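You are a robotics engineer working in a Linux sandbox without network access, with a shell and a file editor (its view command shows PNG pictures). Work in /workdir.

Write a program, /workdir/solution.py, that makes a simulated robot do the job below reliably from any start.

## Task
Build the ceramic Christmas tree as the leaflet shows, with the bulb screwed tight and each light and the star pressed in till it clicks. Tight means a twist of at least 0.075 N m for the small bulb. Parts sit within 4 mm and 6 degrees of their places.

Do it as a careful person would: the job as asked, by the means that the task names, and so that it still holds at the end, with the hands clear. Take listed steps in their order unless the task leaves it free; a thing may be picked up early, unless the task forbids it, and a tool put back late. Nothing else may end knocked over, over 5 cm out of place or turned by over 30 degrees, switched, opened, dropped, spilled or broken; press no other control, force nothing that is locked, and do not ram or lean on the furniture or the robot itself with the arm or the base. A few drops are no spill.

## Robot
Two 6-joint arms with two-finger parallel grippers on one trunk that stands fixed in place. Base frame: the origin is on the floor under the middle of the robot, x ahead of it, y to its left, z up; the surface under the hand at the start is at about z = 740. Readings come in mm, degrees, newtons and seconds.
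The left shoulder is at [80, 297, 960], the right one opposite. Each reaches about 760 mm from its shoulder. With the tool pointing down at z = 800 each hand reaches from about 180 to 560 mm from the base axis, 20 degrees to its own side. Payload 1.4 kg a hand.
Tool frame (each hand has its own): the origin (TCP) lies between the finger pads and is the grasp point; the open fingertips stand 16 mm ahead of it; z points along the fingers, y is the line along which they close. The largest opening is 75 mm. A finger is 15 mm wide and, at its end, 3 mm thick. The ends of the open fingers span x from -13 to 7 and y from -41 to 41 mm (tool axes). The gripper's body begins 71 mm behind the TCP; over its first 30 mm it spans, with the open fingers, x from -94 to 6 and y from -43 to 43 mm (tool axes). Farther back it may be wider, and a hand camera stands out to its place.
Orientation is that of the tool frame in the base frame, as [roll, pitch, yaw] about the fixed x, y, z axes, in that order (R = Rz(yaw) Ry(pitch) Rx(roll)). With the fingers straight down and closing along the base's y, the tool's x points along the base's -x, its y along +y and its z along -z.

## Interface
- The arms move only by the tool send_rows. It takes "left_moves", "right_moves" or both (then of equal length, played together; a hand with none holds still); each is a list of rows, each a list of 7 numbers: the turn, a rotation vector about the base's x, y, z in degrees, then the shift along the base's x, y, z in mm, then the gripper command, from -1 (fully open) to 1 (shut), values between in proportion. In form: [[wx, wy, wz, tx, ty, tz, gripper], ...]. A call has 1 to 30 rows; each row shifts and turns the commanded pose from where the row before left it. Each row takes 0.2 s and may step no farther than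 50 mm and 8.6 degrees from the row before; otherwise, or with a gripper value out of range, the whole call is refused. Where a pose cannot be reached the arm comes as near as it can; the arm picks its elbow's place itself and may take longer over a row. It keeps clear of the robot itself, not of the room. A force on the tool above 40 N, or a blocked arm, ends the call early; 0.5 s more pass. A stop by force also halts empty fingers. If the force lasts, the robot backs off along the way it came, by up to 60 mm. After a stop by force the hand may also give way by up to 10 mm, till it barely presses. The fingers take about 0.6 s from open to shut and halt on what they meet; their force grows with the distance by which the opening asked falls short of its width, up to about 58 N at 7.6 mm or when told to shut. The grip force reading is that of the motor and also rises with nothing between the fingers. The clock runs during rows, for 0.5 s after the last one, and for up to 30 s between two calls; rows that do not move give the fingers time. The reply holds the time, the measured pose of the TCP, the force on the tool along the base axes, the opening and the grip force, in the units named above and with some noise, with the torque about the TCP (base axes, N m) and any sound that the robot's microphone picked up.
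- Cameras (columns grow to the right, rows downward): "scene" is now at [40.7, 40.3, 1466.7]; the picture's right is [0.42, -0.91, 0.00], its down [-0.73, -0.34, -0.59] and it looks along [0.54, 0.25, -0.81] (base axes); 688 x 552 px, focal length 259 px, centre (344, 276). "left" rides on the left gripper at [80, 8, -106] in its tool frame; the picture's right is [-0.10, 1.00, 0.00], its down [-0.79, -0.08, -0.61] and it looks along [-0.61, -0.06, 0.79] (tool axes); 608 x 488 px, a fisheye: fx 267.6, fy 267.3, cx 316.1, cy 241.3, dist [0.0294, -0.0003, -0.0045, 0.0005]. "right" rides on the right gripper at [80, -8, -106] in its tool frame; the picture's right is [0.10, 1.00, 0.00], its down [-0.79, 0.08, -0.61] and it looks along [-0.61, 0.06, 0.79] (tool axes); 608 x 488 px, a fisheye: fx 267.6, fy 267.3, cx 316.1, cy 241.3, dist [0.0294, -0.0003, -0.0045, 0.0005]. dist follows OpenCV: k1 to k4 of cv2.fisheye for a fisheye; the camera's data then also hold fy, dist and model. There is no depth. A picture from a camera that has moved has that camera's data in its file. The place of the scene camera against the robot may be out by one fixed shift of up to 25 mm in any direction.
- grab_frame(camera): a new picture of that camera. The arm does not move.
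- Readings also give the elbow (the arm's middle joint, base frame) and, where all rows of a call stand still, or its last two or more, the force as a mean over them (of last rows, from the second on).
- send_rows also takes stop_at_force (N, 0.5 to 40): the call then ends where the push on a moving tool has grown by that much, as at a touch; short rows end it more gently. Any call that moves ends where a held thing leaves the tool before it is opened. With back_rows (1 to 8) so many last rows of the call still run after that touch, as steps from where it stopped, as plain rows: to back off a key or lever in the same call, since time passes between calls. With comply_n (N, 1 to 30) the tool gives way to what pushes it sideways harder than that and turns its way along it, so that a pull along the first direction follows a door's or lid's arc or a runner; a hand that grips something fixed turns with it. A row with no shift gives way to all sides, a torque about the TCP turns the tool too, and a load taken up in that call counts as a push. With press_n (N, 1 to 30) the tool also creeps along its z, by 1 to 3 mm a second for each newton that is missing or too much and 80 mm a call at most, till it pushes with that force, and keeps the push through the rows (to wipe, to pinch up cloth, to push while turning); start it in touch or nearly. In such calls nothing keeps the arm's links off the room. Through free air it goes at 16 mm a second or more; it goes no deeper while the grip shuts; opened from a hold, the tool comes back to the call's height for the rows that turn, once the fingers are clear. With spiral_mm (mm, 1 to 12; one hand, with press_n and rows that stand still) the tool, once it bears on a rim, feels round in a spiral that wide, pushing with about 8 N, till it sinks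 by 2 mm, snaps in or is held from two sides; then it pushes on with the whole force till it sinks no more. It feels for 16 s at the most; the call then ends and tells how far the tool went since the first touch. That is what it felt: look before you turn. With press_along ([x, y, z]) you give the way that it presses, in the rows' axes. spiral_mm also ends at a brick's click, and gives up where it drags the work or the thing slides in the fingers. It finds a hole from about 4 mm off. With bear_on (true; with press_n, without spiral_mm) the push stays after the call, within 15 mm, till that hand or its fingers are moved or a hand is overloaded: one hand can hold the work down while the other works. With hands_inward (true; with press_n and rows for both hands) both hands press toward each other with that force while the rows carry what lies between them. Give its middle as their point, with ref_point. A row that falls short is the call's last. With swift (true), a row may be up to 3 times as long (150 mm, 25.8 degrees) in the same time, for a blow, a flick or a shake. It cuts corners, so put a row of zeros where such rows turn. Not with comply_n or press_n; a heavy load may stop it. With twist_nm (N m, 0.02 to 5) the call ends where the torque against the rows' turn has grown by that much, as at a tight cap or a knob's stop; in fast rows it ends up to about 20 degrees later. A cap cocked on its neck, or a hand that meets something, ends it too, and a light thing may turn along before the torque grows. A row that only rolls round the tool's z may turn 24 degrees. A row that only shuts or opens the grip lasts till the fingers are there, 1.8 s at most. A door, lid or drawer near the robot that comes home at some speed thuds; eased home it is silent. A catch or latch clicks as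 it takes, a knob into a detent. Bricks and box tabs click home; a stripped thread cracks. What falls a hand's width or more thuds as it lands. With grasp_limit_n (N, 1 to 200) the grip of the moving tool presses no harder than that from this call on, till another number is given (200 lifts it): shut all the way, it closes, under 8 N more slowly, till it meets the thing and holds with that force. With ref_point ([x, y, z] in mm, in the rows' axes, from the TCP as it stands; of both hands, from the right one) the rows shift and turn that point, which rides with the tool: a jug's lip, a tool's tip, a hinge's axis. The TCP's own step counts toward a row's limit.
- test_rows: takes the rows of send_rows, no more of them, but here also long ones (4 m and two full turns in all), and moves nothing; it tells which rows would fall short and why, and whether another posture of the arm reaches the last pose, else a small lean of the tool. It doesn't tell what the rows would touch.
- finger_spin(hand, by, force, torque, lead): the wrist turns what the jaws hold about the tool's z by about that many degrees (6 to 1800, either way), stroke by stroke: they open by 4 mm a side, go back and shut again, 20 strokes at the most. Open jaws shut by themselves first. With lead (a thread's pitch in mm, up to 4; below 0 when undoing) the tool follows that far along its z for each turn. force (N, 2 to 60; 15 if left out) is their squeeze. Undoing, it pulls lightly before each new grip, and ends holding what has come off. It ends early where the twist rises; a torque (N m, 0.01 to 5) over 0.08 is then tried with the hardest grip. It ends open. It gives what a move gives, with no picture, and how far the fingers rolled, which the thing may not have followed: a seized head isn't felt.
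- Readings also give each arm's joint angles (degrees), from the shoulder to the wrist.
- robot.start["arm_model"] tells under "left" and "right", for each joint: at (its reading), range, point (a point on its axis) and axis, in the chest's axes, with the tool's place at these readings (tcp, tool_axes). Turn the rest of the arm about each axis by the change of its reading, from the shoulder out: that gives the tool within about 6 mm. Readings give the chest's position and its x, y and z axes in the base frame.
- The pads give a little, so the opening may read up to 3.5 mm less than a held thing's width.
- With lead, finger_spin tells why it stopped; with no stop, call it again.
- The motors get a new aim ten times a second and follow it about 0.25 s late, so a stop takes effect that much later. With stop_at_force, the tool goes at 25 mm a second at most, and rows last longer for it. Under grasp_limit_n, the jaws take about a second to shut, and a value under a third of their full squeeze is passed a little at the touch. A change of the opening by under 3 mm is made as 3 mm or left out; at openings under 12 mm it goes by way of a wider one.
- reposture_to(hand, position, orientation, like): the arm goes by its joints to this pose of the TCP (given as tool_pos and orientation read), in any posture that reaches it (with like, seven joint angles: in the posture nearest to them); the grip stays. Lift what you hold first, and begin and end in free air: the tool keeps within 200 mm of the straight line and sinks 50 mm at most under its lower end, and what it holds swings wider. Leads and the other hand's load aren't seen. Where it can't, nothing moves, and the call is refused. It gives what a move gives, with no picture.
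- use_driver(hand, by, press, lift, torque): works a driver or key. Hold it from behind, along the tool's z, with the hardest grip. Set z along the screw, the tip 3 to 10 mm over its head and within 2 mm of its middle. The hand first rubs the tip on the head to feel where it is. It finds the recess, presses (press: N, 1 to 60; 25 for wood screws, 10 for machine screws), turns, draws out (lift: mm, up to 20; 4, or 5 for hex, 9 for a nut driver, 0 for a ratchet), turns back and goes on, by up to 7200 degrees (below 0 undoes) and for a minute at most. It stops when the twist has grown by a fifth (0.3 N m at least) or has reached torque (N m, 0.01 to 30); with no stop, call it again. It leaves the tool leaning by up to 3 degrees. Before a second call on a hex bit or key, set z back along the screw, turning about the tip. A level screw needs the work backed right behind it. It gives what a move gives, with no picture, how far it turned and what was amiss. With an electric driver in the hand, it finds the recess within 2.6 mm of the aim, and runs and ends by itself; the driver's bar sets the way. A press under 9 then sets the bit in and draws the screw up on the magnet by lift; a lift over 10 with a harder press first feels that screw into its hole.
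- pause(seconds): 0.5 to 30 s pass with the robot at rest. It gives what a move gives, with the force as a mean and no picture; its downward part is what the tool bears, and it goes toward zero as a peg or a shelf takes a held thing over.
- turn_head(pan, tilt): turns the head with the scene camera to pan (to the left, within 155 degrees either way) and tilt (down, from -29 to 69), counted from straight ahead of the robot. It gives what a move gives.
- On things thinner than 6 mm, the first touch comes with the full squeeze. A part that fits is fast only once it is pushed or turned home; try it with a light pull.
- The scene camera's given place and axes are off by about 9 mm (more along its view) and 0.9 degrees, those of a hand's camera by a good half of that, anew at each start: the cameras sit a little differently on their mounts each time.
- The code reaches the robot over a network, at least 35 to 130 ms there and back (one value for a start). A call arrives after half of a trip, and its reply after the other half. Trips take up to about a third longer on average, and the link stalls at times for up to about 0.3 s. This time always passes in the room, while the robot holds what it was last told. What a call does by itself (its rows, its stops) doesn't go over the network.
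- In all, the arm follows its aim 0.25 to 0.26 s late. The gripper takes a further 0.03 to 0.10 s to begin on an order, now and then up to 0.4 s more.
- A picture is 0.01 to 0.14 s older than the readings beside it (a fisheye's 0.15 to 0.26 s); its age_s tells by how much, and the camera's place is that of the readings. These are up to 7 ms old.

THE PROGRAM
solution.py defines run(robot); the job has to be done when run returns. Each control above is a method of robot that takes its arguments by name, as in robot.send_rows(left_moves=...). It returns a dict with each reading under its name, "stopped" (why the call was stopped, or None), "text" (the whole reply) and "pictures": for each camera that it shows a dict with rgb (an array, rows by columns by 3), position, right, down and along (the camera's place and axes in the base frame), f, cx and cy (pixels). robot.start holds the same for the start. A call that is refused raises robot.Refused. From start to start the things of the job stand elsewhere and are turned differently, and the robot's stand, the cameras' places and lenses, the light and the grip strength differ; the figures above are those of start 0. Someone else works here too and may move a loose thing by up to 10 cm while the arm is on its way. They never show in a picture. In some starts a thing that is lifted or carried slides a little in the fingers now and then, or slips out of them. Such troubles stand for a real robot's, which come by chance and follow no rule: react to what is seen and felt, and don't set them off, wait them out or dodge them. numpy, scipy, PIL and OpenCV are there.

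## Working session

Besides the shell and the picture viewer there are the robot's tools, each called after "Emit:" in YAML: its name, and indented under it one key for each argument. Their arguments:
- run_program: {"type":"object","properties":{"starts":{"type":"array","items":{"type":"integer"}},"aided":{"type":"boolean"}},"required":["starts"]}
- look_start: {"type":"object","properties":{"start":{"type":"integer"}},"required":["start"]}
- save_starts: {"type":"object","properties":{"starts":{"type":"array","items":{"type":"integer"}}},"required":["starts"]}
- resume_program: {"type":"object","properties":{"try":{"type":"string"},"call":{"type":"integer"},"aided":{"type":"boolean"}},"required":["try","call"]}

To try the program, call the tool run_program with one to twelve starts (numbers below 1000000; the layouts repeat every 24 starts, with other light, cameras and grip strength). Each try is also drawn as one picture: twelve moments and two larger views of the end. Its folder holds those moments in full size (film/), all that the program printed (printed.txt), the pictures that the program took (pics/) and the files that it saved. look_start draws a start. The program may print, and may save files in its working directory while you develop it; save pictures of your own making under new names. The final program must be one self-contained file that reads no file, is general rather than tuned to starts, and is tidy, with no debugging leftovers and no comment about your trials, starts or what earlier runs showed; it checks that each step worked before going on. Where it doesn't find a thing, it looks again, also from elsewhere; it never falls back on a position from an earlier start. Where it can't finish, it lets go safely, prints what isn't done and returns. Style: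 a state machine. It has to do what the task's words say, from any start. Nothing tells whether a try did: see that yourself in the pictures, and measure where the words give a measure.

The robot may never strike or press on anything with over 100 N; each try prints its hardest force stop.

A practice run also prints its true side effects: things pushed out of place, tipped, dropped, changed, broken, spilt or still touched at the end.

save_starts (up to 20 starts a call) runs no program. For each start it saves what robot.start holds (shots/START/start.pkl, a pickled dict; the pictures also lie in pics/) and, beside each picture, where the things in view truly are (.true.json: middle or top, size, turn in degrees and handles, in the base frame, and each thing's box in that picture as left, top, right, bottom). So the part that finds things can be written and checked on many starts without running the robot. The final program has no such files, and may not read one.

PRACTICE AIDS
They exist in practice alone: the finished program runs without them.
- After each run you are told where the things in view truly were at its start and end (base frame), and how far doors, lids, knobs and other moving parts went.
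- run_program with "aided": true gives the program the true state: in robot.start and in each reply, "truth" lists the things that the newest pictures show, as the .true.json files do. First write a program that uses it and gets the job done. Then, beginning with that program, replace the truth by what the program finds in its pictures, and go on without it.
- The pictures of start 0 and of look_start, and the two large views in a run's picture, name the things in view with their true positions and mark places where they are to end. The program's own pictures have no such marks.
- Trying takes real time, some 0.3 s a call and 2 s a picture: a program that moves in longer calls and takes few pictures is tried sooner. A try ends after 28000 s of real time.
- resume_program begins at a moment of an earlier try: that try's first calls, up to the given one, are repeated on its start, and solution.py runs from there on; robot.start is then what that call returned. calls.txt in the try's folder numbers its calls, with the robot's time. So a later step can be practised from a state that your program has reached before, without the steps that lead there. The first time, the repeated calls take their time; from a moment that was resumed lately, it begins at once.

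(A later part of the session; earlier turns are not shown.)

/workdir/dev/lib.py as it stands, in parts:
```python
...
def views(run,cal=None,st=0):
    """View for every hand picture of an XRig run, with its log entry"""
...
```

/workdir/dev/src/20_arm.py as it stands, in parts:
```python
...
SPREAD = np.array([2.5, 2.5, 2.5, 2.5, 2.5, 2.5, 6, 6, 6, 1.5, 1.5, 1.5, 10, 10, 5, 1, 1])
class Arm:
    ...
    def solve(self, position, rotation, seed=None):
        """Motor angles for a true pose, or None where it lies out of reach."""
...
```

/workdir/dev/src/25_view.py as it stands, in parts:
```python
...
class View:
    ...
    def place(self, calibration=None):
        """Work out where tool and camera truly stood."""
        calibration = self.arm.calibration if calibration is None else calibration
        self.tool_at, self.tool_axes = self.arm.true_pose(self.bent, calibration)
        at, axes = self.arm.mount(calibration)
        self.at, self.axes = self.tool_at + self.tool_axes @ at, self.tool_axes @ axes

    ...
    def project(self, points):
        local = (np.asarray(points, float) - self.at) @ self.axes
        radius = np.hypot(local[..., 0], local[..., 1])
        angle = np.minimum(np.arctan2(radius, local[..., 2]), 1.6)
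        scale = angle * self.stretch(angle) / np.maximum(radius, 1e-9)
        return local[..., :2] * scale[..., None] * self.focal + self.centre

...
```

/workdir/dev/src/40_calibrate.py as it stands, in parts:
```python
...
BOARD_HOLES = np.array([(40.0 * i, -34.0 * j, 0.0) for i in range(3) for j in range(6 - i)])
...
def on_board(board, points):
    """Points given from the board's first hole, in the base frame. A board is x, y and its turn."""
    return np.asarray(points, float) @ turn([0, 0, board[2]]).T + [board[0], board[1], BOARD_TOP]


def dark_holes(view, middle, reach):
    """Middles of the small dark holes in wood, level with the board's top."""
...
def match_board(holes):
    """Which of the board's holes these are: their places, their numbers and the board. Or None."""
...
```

```bash
cd /workdir; cat dev/xhead.py dev/xlib.py dev/ex/e8.py dev/ex/e5.py; cat dev/vis.py; cat dev/mont.py; ls runs; ls runs/015_start0 runs/015_start0/pics
```

```text
import pickle
np.set_printoptions(precision=2,suppress=True,linewidth=170)
START0={'stopped': None, 'time_s': 0.0, 'left_tool_pos': [294.8, 266.0, 969.1], 'left_orientation': [179.6, 0.4, 179.4], 'left_ft_force': [0.2, -0.5, 1.0], 'left_wrist_torque': [-0.02, 0.02, -0.05], 'left_finger_gap': 74.9, 'left_finger_force': 0.0, 'left_joint angles': [7.3, 1.6, 0.0, 105.4, 72.6, 90.5, 6.8], 'left_elbow': [86.9, 296.1, 1223.9], 'right_tool_pos': [303.0, -380.8, 967.3], 'right_orientation': [-179.7, -0.7, 179.4], 'right_ft_force': [0.7, -0.3, 0.0], 'right_wrist_torque': [-0.01, 0.01, -0.01], 'right_finger_gap': 74.9, 'right_finger_force': 0.1, 'right_joint angles': [-15.5, 6.3, 0.0, 101.0, 73.3, 90.5, -14.9], 'right_elbow': [107.1, -313.0, 1222.1], 'chest position': [-0.0, -0.0, 960.0], 'chest axes': [[1.0, -0.0002, 0.0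], [0.0002, 1.0, 0.0], [0.0, 0.0, 1.0]], 'head pan, tilt': [24.9, 53.8], 'arm_model': {'left': {'at': [7.34, 1.61, 0.0, 105.36, 72.65, 90.5, 6.8], 'range': [[-148.0, 173.0], [-88.0, 118.0], [0.0, 0.0], [2.0, 175.0], [-88.0, 88.0], [2.0, 178.0], [-118.0, 118.0]], 'point': [[60.0, 300.0, -40.9], [79.8, 297.4, 0.0], [79.8, 297.4, 0.0], [87.2, 296.5, 263.9], [337.0, 264.3, 249.8], [376.7, 259.2, 176.0], [337.7, 264.5, 140.5]], 'axis': [[0.0, 0.0, -1.0], [0.1278, 0.9918, 0.0], [0.0, 0.0, 0.0], [0.1278, 0.9918, 0.0], [0.1278, 0.9918, 0.0], [0.9918, -0.1278, 0.0066], [-0.0077, -0.0077, 0.9999]], 'slides': [False, False, False, False, False, False, False], 'tcp': [294.8, 266.0, 9.1], 'tool_axes': [[-0.9999, 0.0094, -0.0076], [0.0093, 0.9999, 0.0078], [0.0077, 0.0077, -0.9999]]}, 'right': {'at': [-15.53, 6.26, 0.0, 101.01, 73.28, 90.5, -14.93], 'range': [[-148.0, 173.0], [-88.0, 118.0], [0.0, 0.0], [2.0, 175.0], [-88.0, 88.0], [2.0, 178.0], [-118.0, 118.0]], 'point': [[60.0, -300.0, -40.9], [79.3, -305.3, 0.0], [79.3, -305.3, 0.0], [107.0, -313.0, 262.4], [349.6, -380.4, 247.0], [387.0, -390.9, 172.6], [348.5, -380.5, 137.7]], 'axis': [[0.0, 0.0, 1.0], [0.2677, 0.9635, 0.0], [0.0, 0.0, 0.0], [0.2677, 0.9635, 0.0], [0.2677, 0.9635, 0.0], [-0.9635, 0.2677, 0.0096], [-0.0115, -0.0058, -0.9999]], 'slides': [False, False, False, False, False, False, False], 'tcp': [303.0, -380.8, 7.2], 'tool_axes': [[-0.9999, 0.0104, 0.0115], [0.0104, 0.9999, -0.0059], [-0.0115, -0.0058, -0.9999]]}}, 'pictures': {'scene': {'position': [40.7, 40.3, 1466.7], 'right': [0.4212, -0.907, 0.0], 'down': [-0.732, -0.3399, -0.5904], 'along': [0.5355, 0.2487, -0.8071], 'f': 259.4, 'cx': 344.0, 'cy': 276.0, 'age_s': 0.02}, 'right': {'position': [225.6, -387.5, 1073.5], 'right': [-0.0867, 0.9962, -0.0053], 'down':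 [0.7948, 0.0723, 0.6026], 'along': [0.6006, 0.048, -0.7981], 'f': 267.6, 'cx': 316.1, 'cy': 241.3, 'fy': 267.3, 'dist': [0.0294, -0.0003, -0.0045, 0.0005], 'model': 'fisheye', 'age_s': 0.217}, 'left': {'position': [215.0, 273.4, 1074.3], 'right': [0.1074, 0.9942, 0.008], 'down': [0.7815, -0.0894, 0.6174], 'along': [0.6145, -0.0601, -0.7866], 'f': 267.6, 'cx': 316.1, 'cy': 241.3, 'fy': 267.3, 'dist': [0.0294, -0.0003, -0.0045, 0.0005], 'model': 'fisheye', 'age_s': 0.196}}}
CAL0={'left':[-0.22,0.84,-0.24,-3.9,-0.55,-0.45,0.97,0.64,0.39,-0.63,-0.07,-0.81,-16.36,1.22,0.88,0.07,-1.37],'right':[0.41,0.12,0.08,-1.53,1.58,-1.09,2.38,-1.28,-10.33,-0.41,-0.26,1.34,-7.46,2.03,-1.23,0.03,-1.17]}
class Shim:
    def __init__(s,robot):
        s.r=robot; s.start=robot.start if 'arm_model' in robot.start and robot.start['time_s']<0.5 else START0; s.Refused=robot.Refused
    def __getattr__(s,k): return getattr(s.r,k)
class XRig(Rig):
    def __init__(s,robot,grips=(-1,-1)):
        s.log=[]; Rig.__init__(s,Shim(robot))
        for a,g in zip(s.arms,grips):
            a.calibration=np.array(CAL0[a.name]); a.grip=g
            if 'left_tool_pos' in robot.start:
                a.q=np.array(robot.start[a.name+'_joint angles'])[JOINTS]; a.read(robot.start); a.aim=a.q.copy()
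    def take(s,r):
        Rig.take(s,r); s.log.append(dict(r={k:v for k,v in r.items() if k!='pictures'},q=[a.q.copy() for a in s.arms],drift=[a.drift.copy() for a in s.arms]))
        if r['stopped']: print('  STOP',r['stopped'])
        t=[l for l in r['text'].split('\n') if not l.startswith(('left_','right_','chest','head','time_s','left joints','right joints','stopped in','stops so far'))]
        t=' | '.join(t)
        if t.strip() not in('taken',''): print('  TEXT',t[:300])
        return r
    def play(s,arm,path,still=2,**o):
        r=Rig.play(s,arm,path,still,**o); s.log[-1]['aim']=[a.aim.copy() for a in s.arms]; return r
    def grab(s,arm,tag='',names=()):
        n=arm if isinstance(arm,str) else arm.name
        r=s.robot.grab_frame(camera=n)
        s.log.append(dict(pic=n,tag=tag,q=[a.q.copy() for a in s.arms],drift=[a.drift.copy() for a in s.arms],pose=[a.pose() for a in s.arms],truth=r.get('truth')))
        T=r.get('truth') or []
        if isinstance(T,dict): T=T.get('things',[])
        s.truth=T
        for t in T:
            for nm,at in names:
                if nm in t['name'] and np.linalg.norm(np.array(t['centre'])-at)<60: print('  TRUTH',tag,t['name'],t['centre'],t['yaw'],t['tilt'])
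        return r['pictures'][n]
    def show(s,arm,tag=''):
        p,R=arm.pose(); print(tag,'#%d'%len(s.log),arm.name[0],p,'z',R[:,2],'lag',arm.aim-arm.q,'F',arm.force,'gap',arm.gap,s.reply[arm.name+'_finger_force'])
    def goto(s,arm,p,R,speed=35,**o):
        q=arm.solve(np.array(p,float),R)
        if q is None: q=arm.solve(np.array(p,float),R,arm.home)
        if q is None: raise Trouble('ik %s'%(p,))
        return s.follow(arm,[q],speed,**o)
    def save(s): pickle.dump(s.log,open('log.pkl','wb'))
def run(robot):
    x=XRig(robot,GRIPS)
    try: experiment(x,x.left,x.right)
    finally: x.save()
GRIPS=(-1,-1)
def find(x,name,near=None,cam='scene'):
    x.grab(cam); c=[t for t in x.truth if name in t['name']]
    if near is not None: c.sort(key=lambda t:np.linalg.norm(np.array(t['centre'])[:2]-np.array(near)[:2]))
    if not c: print('  not seen',name); return None
    print('  FOUND',c[0]['name'],c[0]['centre'],c[0]['yaw'],c[0]['tilt'],c[0]['foot_top_z']); return c[0]
def view(x,arm,target,dist,yaw,ang,beta=20,roll=0,tag='',names=()):
    R=attitude(yaw,ang-37.7+beta,roll); d=turn([0,0,yaw])@np.array([np.sin(np.radians(ang)),0,-np.cos(np.radians(ang))])
    x.goto(arm,np.array(target)-d*dist-R@arm.mount()[0],R,still=3); x.grab(arm,tag,names)
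def radial(arm,p): return bearing(np.array(p[:2])-arm.foot[:2])
def lower(x,arm,depth,limit,step=1.5,point=np.zeros(3),show=True):
    p0,R0=arm.pose(); p0=p0+R0@point; f0=arm.force[2]
    for k in range(1,int(depth/step)+8):
        p,R=arm.pose(); p=p+R@point
        if p0[2]-p[2]>depth: break
        x.nudge(arm,np.r_[0.7*(p0-p)[:2],-step],point,still=1)
        p,R=arm.pose()
        if show: print('   low',p+R@point,'F',arm.force)
        if arm.force[2]-f0>limit: break
def experiment(x,L,R):
    import time
    for a in x.arms: a.calibration=np.zeros(17)
    def post(arm,yaw,r=300,z=1000,pitch=15):
        x.follow(arm,[arm.solve(np.r_[arm.foot[:2],z]+r*heading(yaw),attitude(yaw,pitch),arm.home)],45,still=3)
    def look(arm): return View(x.grab(arm),arm)
    board=None; S=[]
    post(R,-10); post(L,10)
    for arm,yaws in ((R,(0,42)),(L,(50,10,-38))):
        for y in yaws:
            post(arm,y); v=look(arm)
        h=dark_holes(v,np.array([450,0,0]),260); m=match_board(h); print(arm.name,len(h),m and (len(m[0]),m[2]))
        if m is None: post(arm,10*arm.side); continue
        S.append((v,v.project(m[0]),m[1])); board=m[2] if board is None else board
        x.jaws(arm,20); look(arm); x.jaws(arm,75)
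        T=on_board(m[2],BOARD_MIDDLE)
        for q in viewpoints(arm,T,9):
            x.follow(arm,[q],45,still=3); v=look(arm); h=dark_holes(v,T,150); m=match_board(h); print(len(h),m and len(m[0]),end='; ')
            if m: S.append((v,v.project(m[0]),m[1]))
        post(arm,10*arm.side)
    t=time.time(); board,e=adjust(x.arms,S,board); print('board',board,e,time.time()-t); print(L.calibration); print(R.calibration)
    x.log.append(dict(cal={a.name:a.calibration for a in x.arms},board=board))
    for arm,yaws in ((R,(-25,10,45)),(L,(-35,0,35))):
        for y in yaws:
            post(arm,y,420,950,25); v=look(arm)
        post(arm,10*arm.side)
def pick_peg(x,R,t,s=4.0,force=200):
    c=np.array(t['centre'],float); c[2]=745.85; a=heading(t['yaw'])
    A=attitude(t['yaw']+180,0); g=np.array([0,0,11.6]); G=c+(s-20)*a
    x.jaws(R,20); x.goto(R,G-A@g+[0,0,45],A); x.move(R,G-A@g+[0,0,8],A,15); x.settle(R,G+[0,0,6],g); x.grab(R)
    x.move(R,G-A@g,A,15); x.settle(R,G,g); x.show(R,'at peg'); x.grab(R)
    x.jaws(R,0,force); x.show(R,'gripped'); x.grab(R)
    x.move(R,G-A@g+[0,0,50],A,15); x.show(R,'lifted'); find(x,t['name'],c,'right')
def experiment(x,L,R):
    t=find(x,'red',[292,-171]); pick_peg(x,R,t)
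    H=np.array([330,-20,850.]); al=15
    RL=attitude(-45,50)@turn([0,0,-78]); dl=np.array([np.sin(np.radians(al)),0,np.cos(np.radians(al))]); d=RL@dl
    z=RL[:,1]; RR=np.array([-d,np.cross(z,-d),z]).T
    cr=np.array([16,0,11.6])
    x.goto(R,H-RR@cr,RR); x.show(R,'offer'); find(x,'red',H,'right')
    cl=np.array([1,0,9.])
    x.jaws(L,24)
    x.goto(L,H-RL@cl-d*70,RL); x.show(L,'near'); find(x,'red',H,'left')
    for b in (30,15,8,4,0):
        p,Rm=R.pose(); C=p+Rm@cr
        x.move(L,C-RL@cl-d*b,RL,15); x.settle(L,C-d*b,cl); x.show(L,'b %d'%b); x.grab(L); x.grab(R)
    x.jaws(L,0,30); x.show(L,'shut'); x.show(R,'shut'); find(x,'red',H,'left'); x.grab(R)
    x.jaws(R,20); find(x,'red',H,'left'); x.grab(R)
    p,Rm=R.pose(); x.move(R,p+d*15-Rm[:,2]*20,Rm); x.grab(R); x.grab(L)
    x.move(R,p+d*40-Rm[:,2]*40,Rm,still=3); x.grab(R); x.show(L,'end')
import numpy as np, cv2
from cam import proj, unproj
def lathe(*parts,n=20):
    a=np.arange(n)*2*np.pi/n; k=1/np.cos(np.pi/n)**0.5
    return [np.array([(r*k*np.cos(t),r*k*np.sin(t),s) for s,r in p for t in a]) for p in parts]
LIGHT=lathe([(-20,2.0),(-19.3,2.45),(-8,2.45)],[(-8.5,5.6),(-6,5.85),(3,5.85),(6,5.45),(9,4.85),(12,4.15),(15,3.05),(18,1.7),(20,0.5)])
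def frame(a):
    x=np.cross([0.3,0.1,1.],a); x=x/np.linalg.norm(x) if np.linalg.norm(x)>1e-3 else np.array([1.,0,0]); return np.array([x,np.cross(a,x),a]).T
def sdf(px,pieces):
    out=None
    for u in pieces:
        H=u[cv2.convexHull(u.astype(np.float32),returnPoints=False)[:,0]]
        e=np.roll(H,-1,0)-H; n=np.c_[e[:,1],-e[:,0]]/(np.hypot(*e.T)[:,None]+1e-9)
        d=(px@n.T-(n*H).sum(1)).max(1); out=d if out is None else np.minimum(out,d)
    return out
def balance(rgb):
    f=rgb.astype(np.float32); s=f[20:200:3,120:500:3].reshape(-1,3); m=s.mean(1)
    g=s[(m>90)&(m<245)&(np.ptp(s,axis=1)<0.22*m)]
    w=np.median(g,0) if len(g)>200 else np.ones(3)
    return f*(w.mean()/w).astype(np.float32)
def colour(f,name):
    r,g,b=f[...,0],f[...,1],f[...,2]
    if name=='red': c=r-g; B=(r>1.9*g)&(r>1.8*b)&(c>25)&(g<1.5*b+12)
    if name=='blue': c=b-r; B=(b>1.7*r)&(b>1.3*g)&(c>25)
    if name=='yellow': c=0.5*(r+g)-b; B=(g>2.15*b)&(r>g*1.05)&(r<1.75*g)&(c>40)
    return c,B
def soft(c,B):
    B=B.astype(np.uint8); k=np.ones((3,3),np.uint8)
    I=cv2.erode(B,k); O=1-cv2.dilate(B,k,iterations=2); G=lambda a:cv2.GaussianBlur(a.astype(np.float32),(0,0),2.0)
    wi=I+0.05*B; fg=G(c*wi)/(G(wi)+1e-6); bg=G(c*O)/(G(O)+1e-6)
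    return np.where(I>0,1,np.where(O>0,0,np.clip((c-bg)/np.maximum(fg-bg,5),0,1)))
def lm(res,x,step,n=12,tol=0.02):
    x=np.array(x,float); step=np.array(step,float); r=res(x); lam=1e-3
    for _ in range(n):
        Jm=np.array([(res(x+s*e)-r) for s,e in zip(step,np.eye(len(x)))]).T; H=Jm.T@Jm; g=Jm.T@r
        for _ in range(5):
            d=-np.linalg.solve(H+lam*np.diag(np.diag(H))+1e-9*np.eye(len(x)),g); r2=res(x+d*step)
            if r2@r2<r@r: lam/=5; break
            lam*=10
        else: break
        x,r=x+d*step,r2
        if np.abs(d).max()<tol*10: break
    return x,r
def blobs(f,name,lo=25):
    c,B=colour(f,name); B=cv2.morphologyEx(B.astype(np.uint8),cv2.MORPH_CLOSE,np.ones((3,3),np.uint8))
    for k in cv2.findContours(B,cv2.RETR_EXTERNAL,cv2.CHAIN_APPROX_NONE)[0]:
        x,y,w,h=cv2.boundingRect(k)
        if cv2.contourArea(k)<lo or x<7 or y<7 or x+w>600 or y+h>480: continue
        M=np.zeros((h+12,w+12),np.uint8); cv2.drawContours(M,[k-[x-6,y-6]],-1,1,-1)
        m=soft(c[y-6:y+h+6,x-6:x+w+6],M); yy,xx=np.nonzero(cv2.dilate(M,np.ones((9,9),np.uint8)))
        yield np.c_[xx+x-6,yy+y-6].astype(float),m[yy,xx]
def fit_lying(px,m,p,R,z=746):
    d=unproj(px[m>0.5])@R.T; P=(p+d*((z-p[2])/d[:,2])[:,None])[:,:2]; c=P.mean(0); v=np.linalg.eigh(np.cov(P.T))[1][:,1]; a=np.arctan2(v[1],v[0])
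    def res(x):
        A=frame(np.array([np.cos(x[2]),np.sin(x[2]),0])); o=np.r_[x[:2],z]-p
        return 1/(1+np.exp(np.clip((sdf(px,[proj((Q@A.T+o)@R) for Q in LIGHT])-x[3])/0.55,-30,30)))-m
    o=[lm(res,[*c,a+k,0],[.05,.05,.003,.03]) for k in (0,np.pi)]; o.sort(key=lambda t:t[1]@t[1])
    return o[0][0],[(r@r)/np.sqrt(m.sum()) for x,r in o]
import sys,cv2,numpy as np
# usage: mont.py out cols scale rot(0/1) [crop=x0,y0,x1,y1] files...
out,cols,sc,rot=sys.argv[1],int(sys.argv[2]),float(sys.argv[3]),int(sys.argv[4]); fs=sys.argv[5:]
crop=None
if fs[0].startswith('crop='): crop=[int(v) for v in fs[0][5:].split(',')]; fs=fs[1:]
ims=[]
for f in fs:
    im=cv2.imread(f)
    if crop: im=im[crop[1]:crop[3],crop[0]:crop[2]]
    if rot: im=im[::-1,::-1]
    im=cv2.resize(im,None,fx=sc,fy=sc,interpolation=cv2.INTER_CUBIC if sc>1 else cv2.INTER_AREA)
    cv2.putText(im,f.split('/')[-1][:-4],(4,14),0,0.5,(255,0,255),1); ims.append(im)
h=max(i.shape[0] for i in ims); w=max(i.shape[1] for i in ims)
W=np.zeros((h*((len(ims)+cols-1)//cols),w*cols,3),np.uint8)
for k,i in enumerate(ims): W[k//cols*h:k//cols*h+i.shape[0],k%cols*w:k%cols*w+i.shape[1]]=i
cv2.imwrite(out,W)
002_start1
004_start0
006_start0
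006_start24
007_start0
008_start0
009_start0
010_start0
011_start0
012_start0
013_start0
014_start0
015_start0
015_start15
015_start17
015_start2
015_start22
015_start6
runs/015_start0:
calls.txt
film
film.png
log.pkl
pics
printed.txt
solution.py

runs/015_start0/pics:
000_left.json
000_left.png
000_right.json
000_right.png
000_scene.json
000_scene.png
005_right.json
005_right.png
007_right.json
007_right.png
009_right.json
009_right.png
013_right.json
013_right.png
016_right.json
016_right.png
018_right.json
018_right.png
021_right.json
021_right.png
023_right.json
023_right.png
026_right.json
026_right.png
028_right.json
028_right.png
031_right.json
031_right.png
033_right.json
033_right.png
037_left.json
037_left.png
039_left.json
039_left.png
042_left.json
042_left.png
044_left.json
044_left.png
048_left.json
048_left.png
051_left.json
051_left.png
053_left.json
053_left.png
056_left.json
056_left.png
058_left.json
058_left.png
061_left.json
061_left.png
063_left.json
063_left.png
066_left.json
066_left.png
068_left.json
068_left.png
072_right.json
072_right.png
075_right.json
075_right.png
077_right.json
077_right.png
081_left.json
081_left.png
084_left.json
084_left.png
086_left.json
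086_left.png
```

View /workdir/start0/pics/000_scene.png

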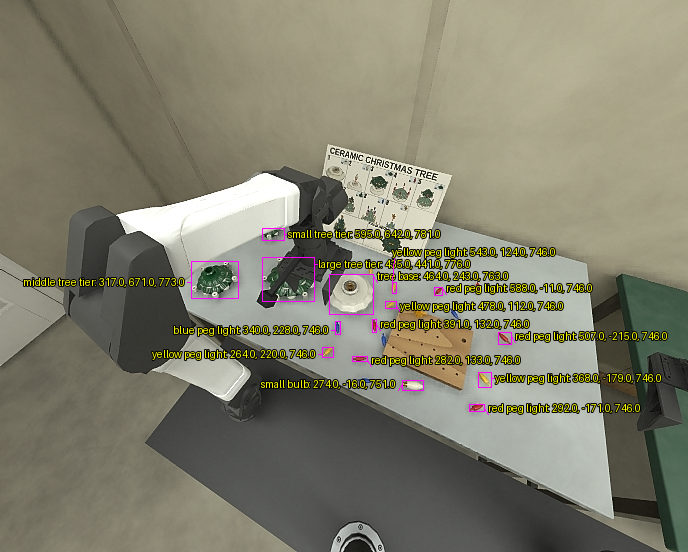

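```bash
cd /workdir; python3 dev/mont.py /tmp/m.png 3 1 1 runs/015_start0/pics/0{07,16,37,44,72,84}_*.png; cat runs/015_start0/printed.txt | tail -20; head -30 runs/015_start0/calls.txt
```

```text
right 17 (15, array([326.84,  52.04,  -0.2 ]))
16 15; 16 15; 16 15; 15 14; 16 15; 16 15; 13 12; 15 14; 14 13; left 16 (15, array([325.18,  84.65,  -0.57]))
16 15; 16 15; 16 15; 16 15; 16 15; 16 15; 16 15; 16 15; 17 15; board [374.15 126.88   7.51] 0.48658641412448234 2.710789918899536
[ -8.67   0.8   -0.18  -3.8   -0.65  -0.84   3.71   3.04   1.14  -0.19  -0.46  -0.42 -18.39  20.76   2.39   0.31  -1.11]
[  7.88   0.34   0.49  -1.99   1.77  -0.78   2.98  -1.61 -11.43  -0.36  -0.2    0.8   72.5   34.25  -1.21   0.52  -1.04]
1 1.8 s send_rows
2 3.6 s send_rows
3 5.2 s send_rows
4 5.3 s grab_frame
5 7.8 s send_rows
6 7.9 s grab_frame
7 9.8 s send_rows
8 9.9 s grab_frame
9 11.5 s send_rows
10 15.0 s send_rows
11 15.1 s grab_frame
12 17.1 s send_rows
13 17.2 s grab_frame
14 22.0 s send_rows
15 22.1 s grab_frame
16 26.3 s send_rows
17 26.4 s grab_frame
18 29.7 s send_rows
19 29.9 s grab_frame
20 33.0 s send_rows
21 33.1 s grab_frame
22 36.7 s send_rows
23 36.8 s grab_frame
24 39.1 s send_rows
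25 39.3 s grab_frame
26 41.6 s send_rows
27 41.7 s grab_frame
28 44.9 s send_rows
29 47.3 s send_rows
30 47.4 s grab_frame
```

View /tmp/m.png

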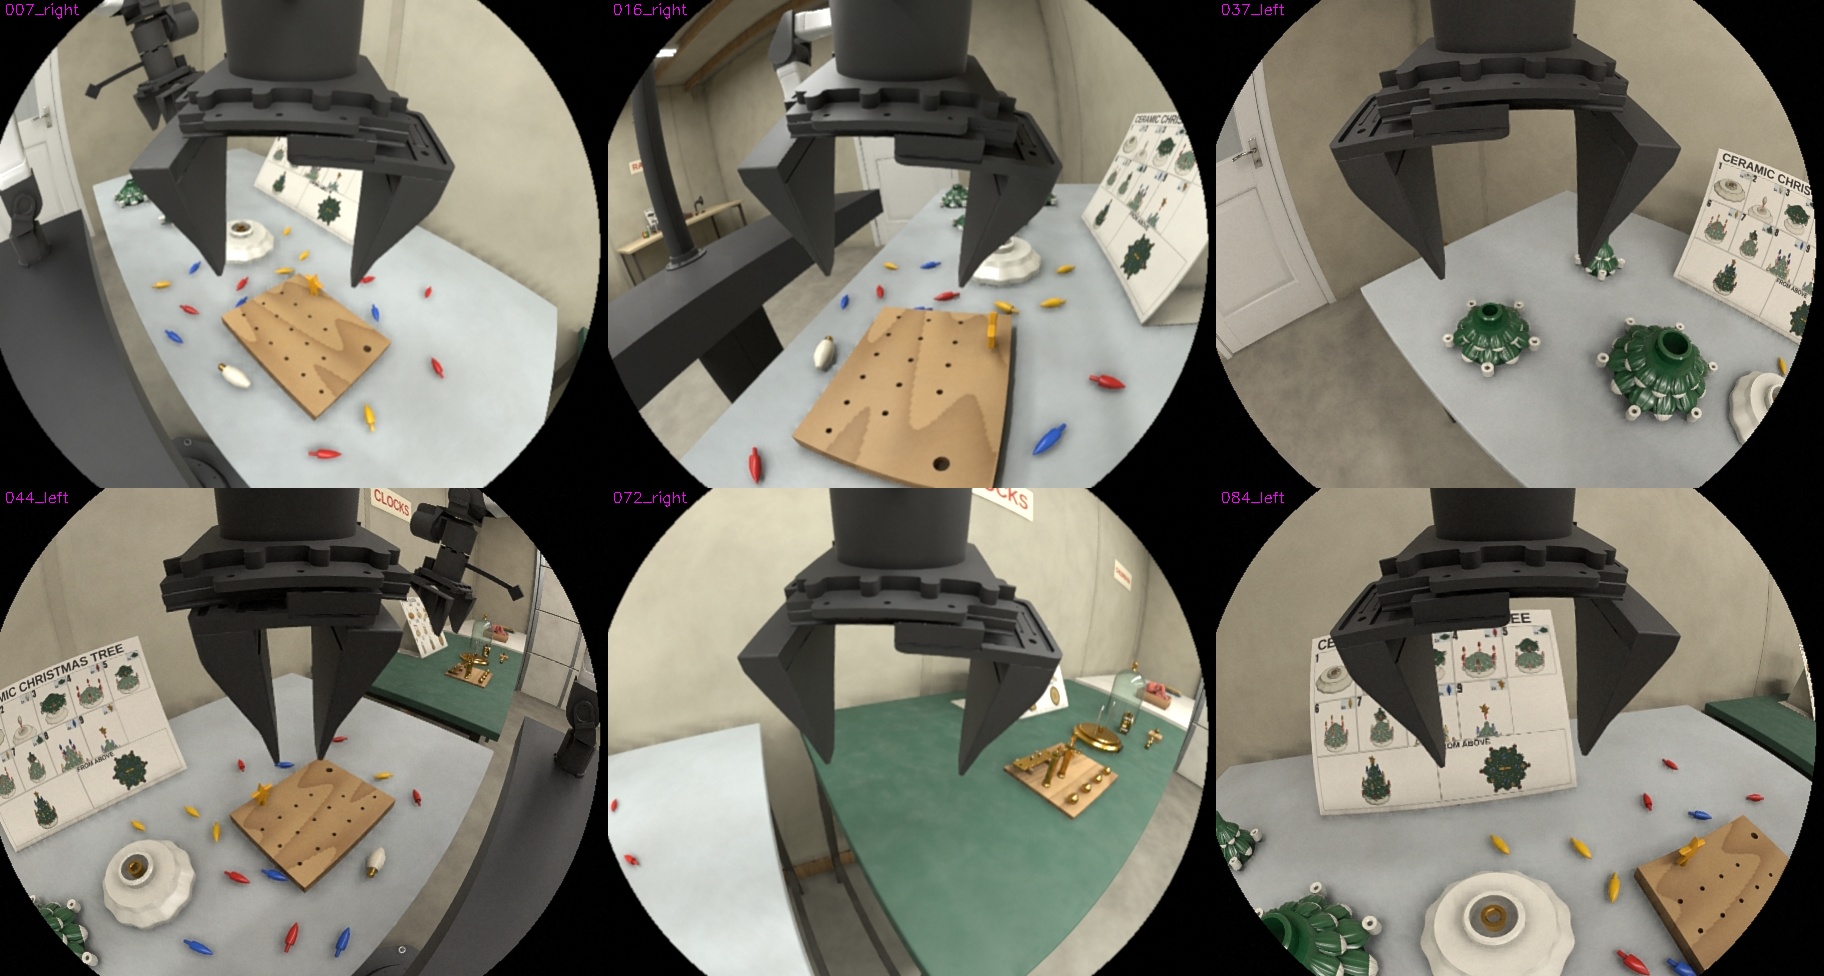

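```bash
cd /workdir
cat > dev/cal6.py <<'EOF'
from lib import *
import time
def gn(residual,x,step,rounds=6):
    x=np.array(x,float)
    for _ in range(rounds):
        r=residual(x); jac=np.array([residual(x+e)-r for e in np.diag(step)]).T
        w=1/np.sqrt(1+(r/2.0)**2) if _>0 else np.ones(len(r))*0.3; w[:34]=1
        d=-np.linalg.solve((jac.T*w)@jac,(jac.T*w)@r); x=x+d*step
    return x,residual(x)
Z={'left':np.zeros(17),'right':np.zeros(17)}
for st in (0,2,6,15,17,22):
    V=views(f'015_start{st}',Z,st); arms={v.arm.name:v.arm for v in V.values()}; arms=[arms['left'],arms['right']]
    S=[];board=None
    for k,v in V.items():
        m=match_board(dark_holes(v,np.array([450,0,0]),260))
        if m and len(m[0])>=12: S.append((v,v.project(m[0]),m[1])); board=m[2]
    def residual(x):
        cal={a:x[3+17*k:20+17*k] for k,a in enumerate(arms)}; parts=[c/SPREAD for c in cal.values()]
        for v,px,n in S:
            v.place(cal[v.arm]); parts.append((v.project(on_board(x[:3],BOARD_HOLES[n]))-px).ravel())
        return np.concatenate(parts)
    t=time.time(); x,r=gn(residual,np.r_[board,np.zeros(34)],np.r_[.1,.1,.03,SPREAD/100,SPREAD/100])
    print(st,len(S),'board',x[:3],'rms',r[34:].std().round(2),round(time.time()-t,1)); print(x[3:20]); print(x[20:])
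    o=34;e=[]
    for v,px,n in S: e.append(np.sqrt((r[o:o+2*len(n)]**2).mean())); o+=2*len(n)
    print(np.array(e))
EOF
cd dev; python3 cal6.py
```

```text
0 27 board [357.15  54.77  -0.91] rms 0.58 1.2
[ 0.43  0.47 -0.45 -3.44 -0.57 -0.22  1.96  4.37  0.47 -0.13 -0.29 -0.49 -1.37 -1.75 -0.54  0.34 -1.15]
[ -0.48   0.13   0.53  -1.96   1.74  -0.26   3.26  -3.82 -11.08  -0.61  -0.26   0.39   0.97   1.82  -0.66   0.13  -1.04]
[0.16 0.24 0.2  0.35 0.39 0.63 0.38 0.45 0.5  0.19 0.47 0.38 0.32 0.54 0.26 0.51 0.35 0.33 0.73 0.46 0.22 0.48 0.15 0.85 0.17 0.83 2.03]
2 28 board [400.63  57.26  -0.54] rms 0.43 1.1
[ 0.32 -0.05  0.23 -2.22  0.47 -1.67  3.31 -0.99 -0.27  0.74 -0.13  0.77 -2.01 -2.81 -0.43  0.13 -0.78]
[-1.03 -1.45  0.54 -0.03  0.34  2.55 -2.27 -1.99  5.4  -0.51 -0.76  1.2   1.75  2.82  0.9  -0.75  0.16]
[0.26 0.34 0.26 0.34 0.38 0.37 0.21 0.54 0.13 0.31 0.42 0.18 0.56 0.29 0.18 0.48 0.36 0.18 0.44 0.37 0.24 0.37 0.31 0.71 0.34 0.41 0.77 0.99]
6 26 board [388.67  29.2    4.47] rms 1.58 1.0
[ 0.06  1.25 -1.99  5.03  0.4  -0.52  2.22  3.19 -3.02  0.2  -0.33 -0.23  1.82 -3.75 -5.03  0.19 -1.04]
[ 0.43 -0.49  0.77  1.45  3.5  -1.86  1.64 -1.18 -9.34 -0.26 -0.4  -0.53 -1.37  2.94  0.67 -0.08 -0.34]
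[0.76 0.58 0.61 0.64 0.31 1.08 0.74 0.31 0.83 0.81 0.52 0.53 0.43 0.86 1.15 0.88 1.34 7.14 0.94 0.53 1.02 0.49 0.38 0.27 0.79 0.72]
15 27 board [436.17 -38.53  -0.07] rms 1.47 1.0
[  0.19   0.71  -0.04   1.8    1.93  -0.06  -2.02   3.92 -10.15   0.78  -0.24  -0.53  -1.86  -2.36  -4.35  -0.11  -1.47]
[-0.71 -0.62  0.17  2.9  -1.39  1.01  7.04 -5.58  0.41 -0.72 -1.29  1.05  1.76  2.76  0.27 -0.16 -0.03]
[0.41 0.48 0.55 0.74 1.63 0.93 6.59 0.83 0.31 1.66 0.43 0.46 0.51 0.55 0.69 0.43 0.65 0.37 0.39 0.82 0.41 0.6  0.35 0.37 0.41 1.1  0.82]
17 16 board [389.36 108.75   0.02] rms 0.77 0.6
[-0.32  0.42 -0.3   2.74  0.74 -1.11  0.44  8.34 12.62 -0.48 -0.91 -0.72  2.56 -4.8  -4.05  0.31 -1.05]
[ 0.77 -1.27  0.8   0.17  1.56 -2.02  2.9  -0.33 -0.68  0.54 -0.45 -0.71 -1.88  4.25 -0.44 -0.04 -0.59]
[0.52 0.39 0.35 1.02 1.08 0.77 1.53 1.   0.44 0.93 0.34 0.37 0.11 0.13 0.72 0.9 ]
22 25 board [439.81 118.97   1.03] rms 7.0 1.4
[-1.4   0.49 -1.52  4.77 -0.04 -1.69  6.35  5.1  -7.15  0.18 -0.2  -0.02  2.85 -0.83 -9.07  0.51 -0.95]
[ 0.12 -1.94  2.76 -3.37 -2.26  2.65  6.85  3.64 -1.38  0.23 -0.51  0.4  -2.73  0.45  6.6  -1.46 -0.23]
[ 0.24  0.56  0.35  0.96  2.    2.01  2.6   3.07  1.14  0.64  1.18  0.42  0.28  0.26  0.69  1.14  0.57  0.37 34.45  1.16  0.82  0.95  1.15  0.68  0.57]
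```

```bash
cd /workdir/dev; cat > t1.py <<'EOF'
from lib import *
Z={'left':np.zeros(17),'right':np.zeros(17)}
out=[]
for st in (0,17):
    V=views(f'015_start{st}',Z,st)
    for n in('left','right'):
        vs=[v for v in V.values() if v.arm.name==n]
        M=np.sort([v.rgb.max(2) for v in vs],0)[-3]
        v=vs[0]; P=v.project(v.tool_at+np.array([[6,37.5,16],[6,-37.5,16],[-6,37.5,16],[-6,-37.5,16]])@v.tool_axes.T)
        print(st,n,P.ravel())
        im=cv2.cvtColor(np.clip(M*1.3,0,255).astype(np.uint8),cv2.COLOR_GRAY2BGR)[170:300,200:440]
        im=cv2.resize(im,None,fx=4,fy=4,interpolation=cv2.INTER_CUBIC)
        for p in P: cv2.circle(im,tuple(np.round((p-[200,170]+.5)*4-.5).astype(int)),2,(0,0,255),-1)
        out.append(im)
cv2.imwrite('/tmp/m.png',np.vstack([np.hstack(out[:2]),np.hstack(out[2:])]))
EOF
python3 t1.py
```

```text
0 left [385.67 205.11 247.65 216.61 384.61 223.62 252.66 234.13]
0 right [386.48 216.43 247.89 204.75 381.38 234.02 248.89 223.38]
17 left [385.46 206.2  247.9  217.87 384.45 224.63 252.93 235.28]
17 right [386.16 218.59 248.31 207.24 381.1  236.01 249.34 225.67]
```

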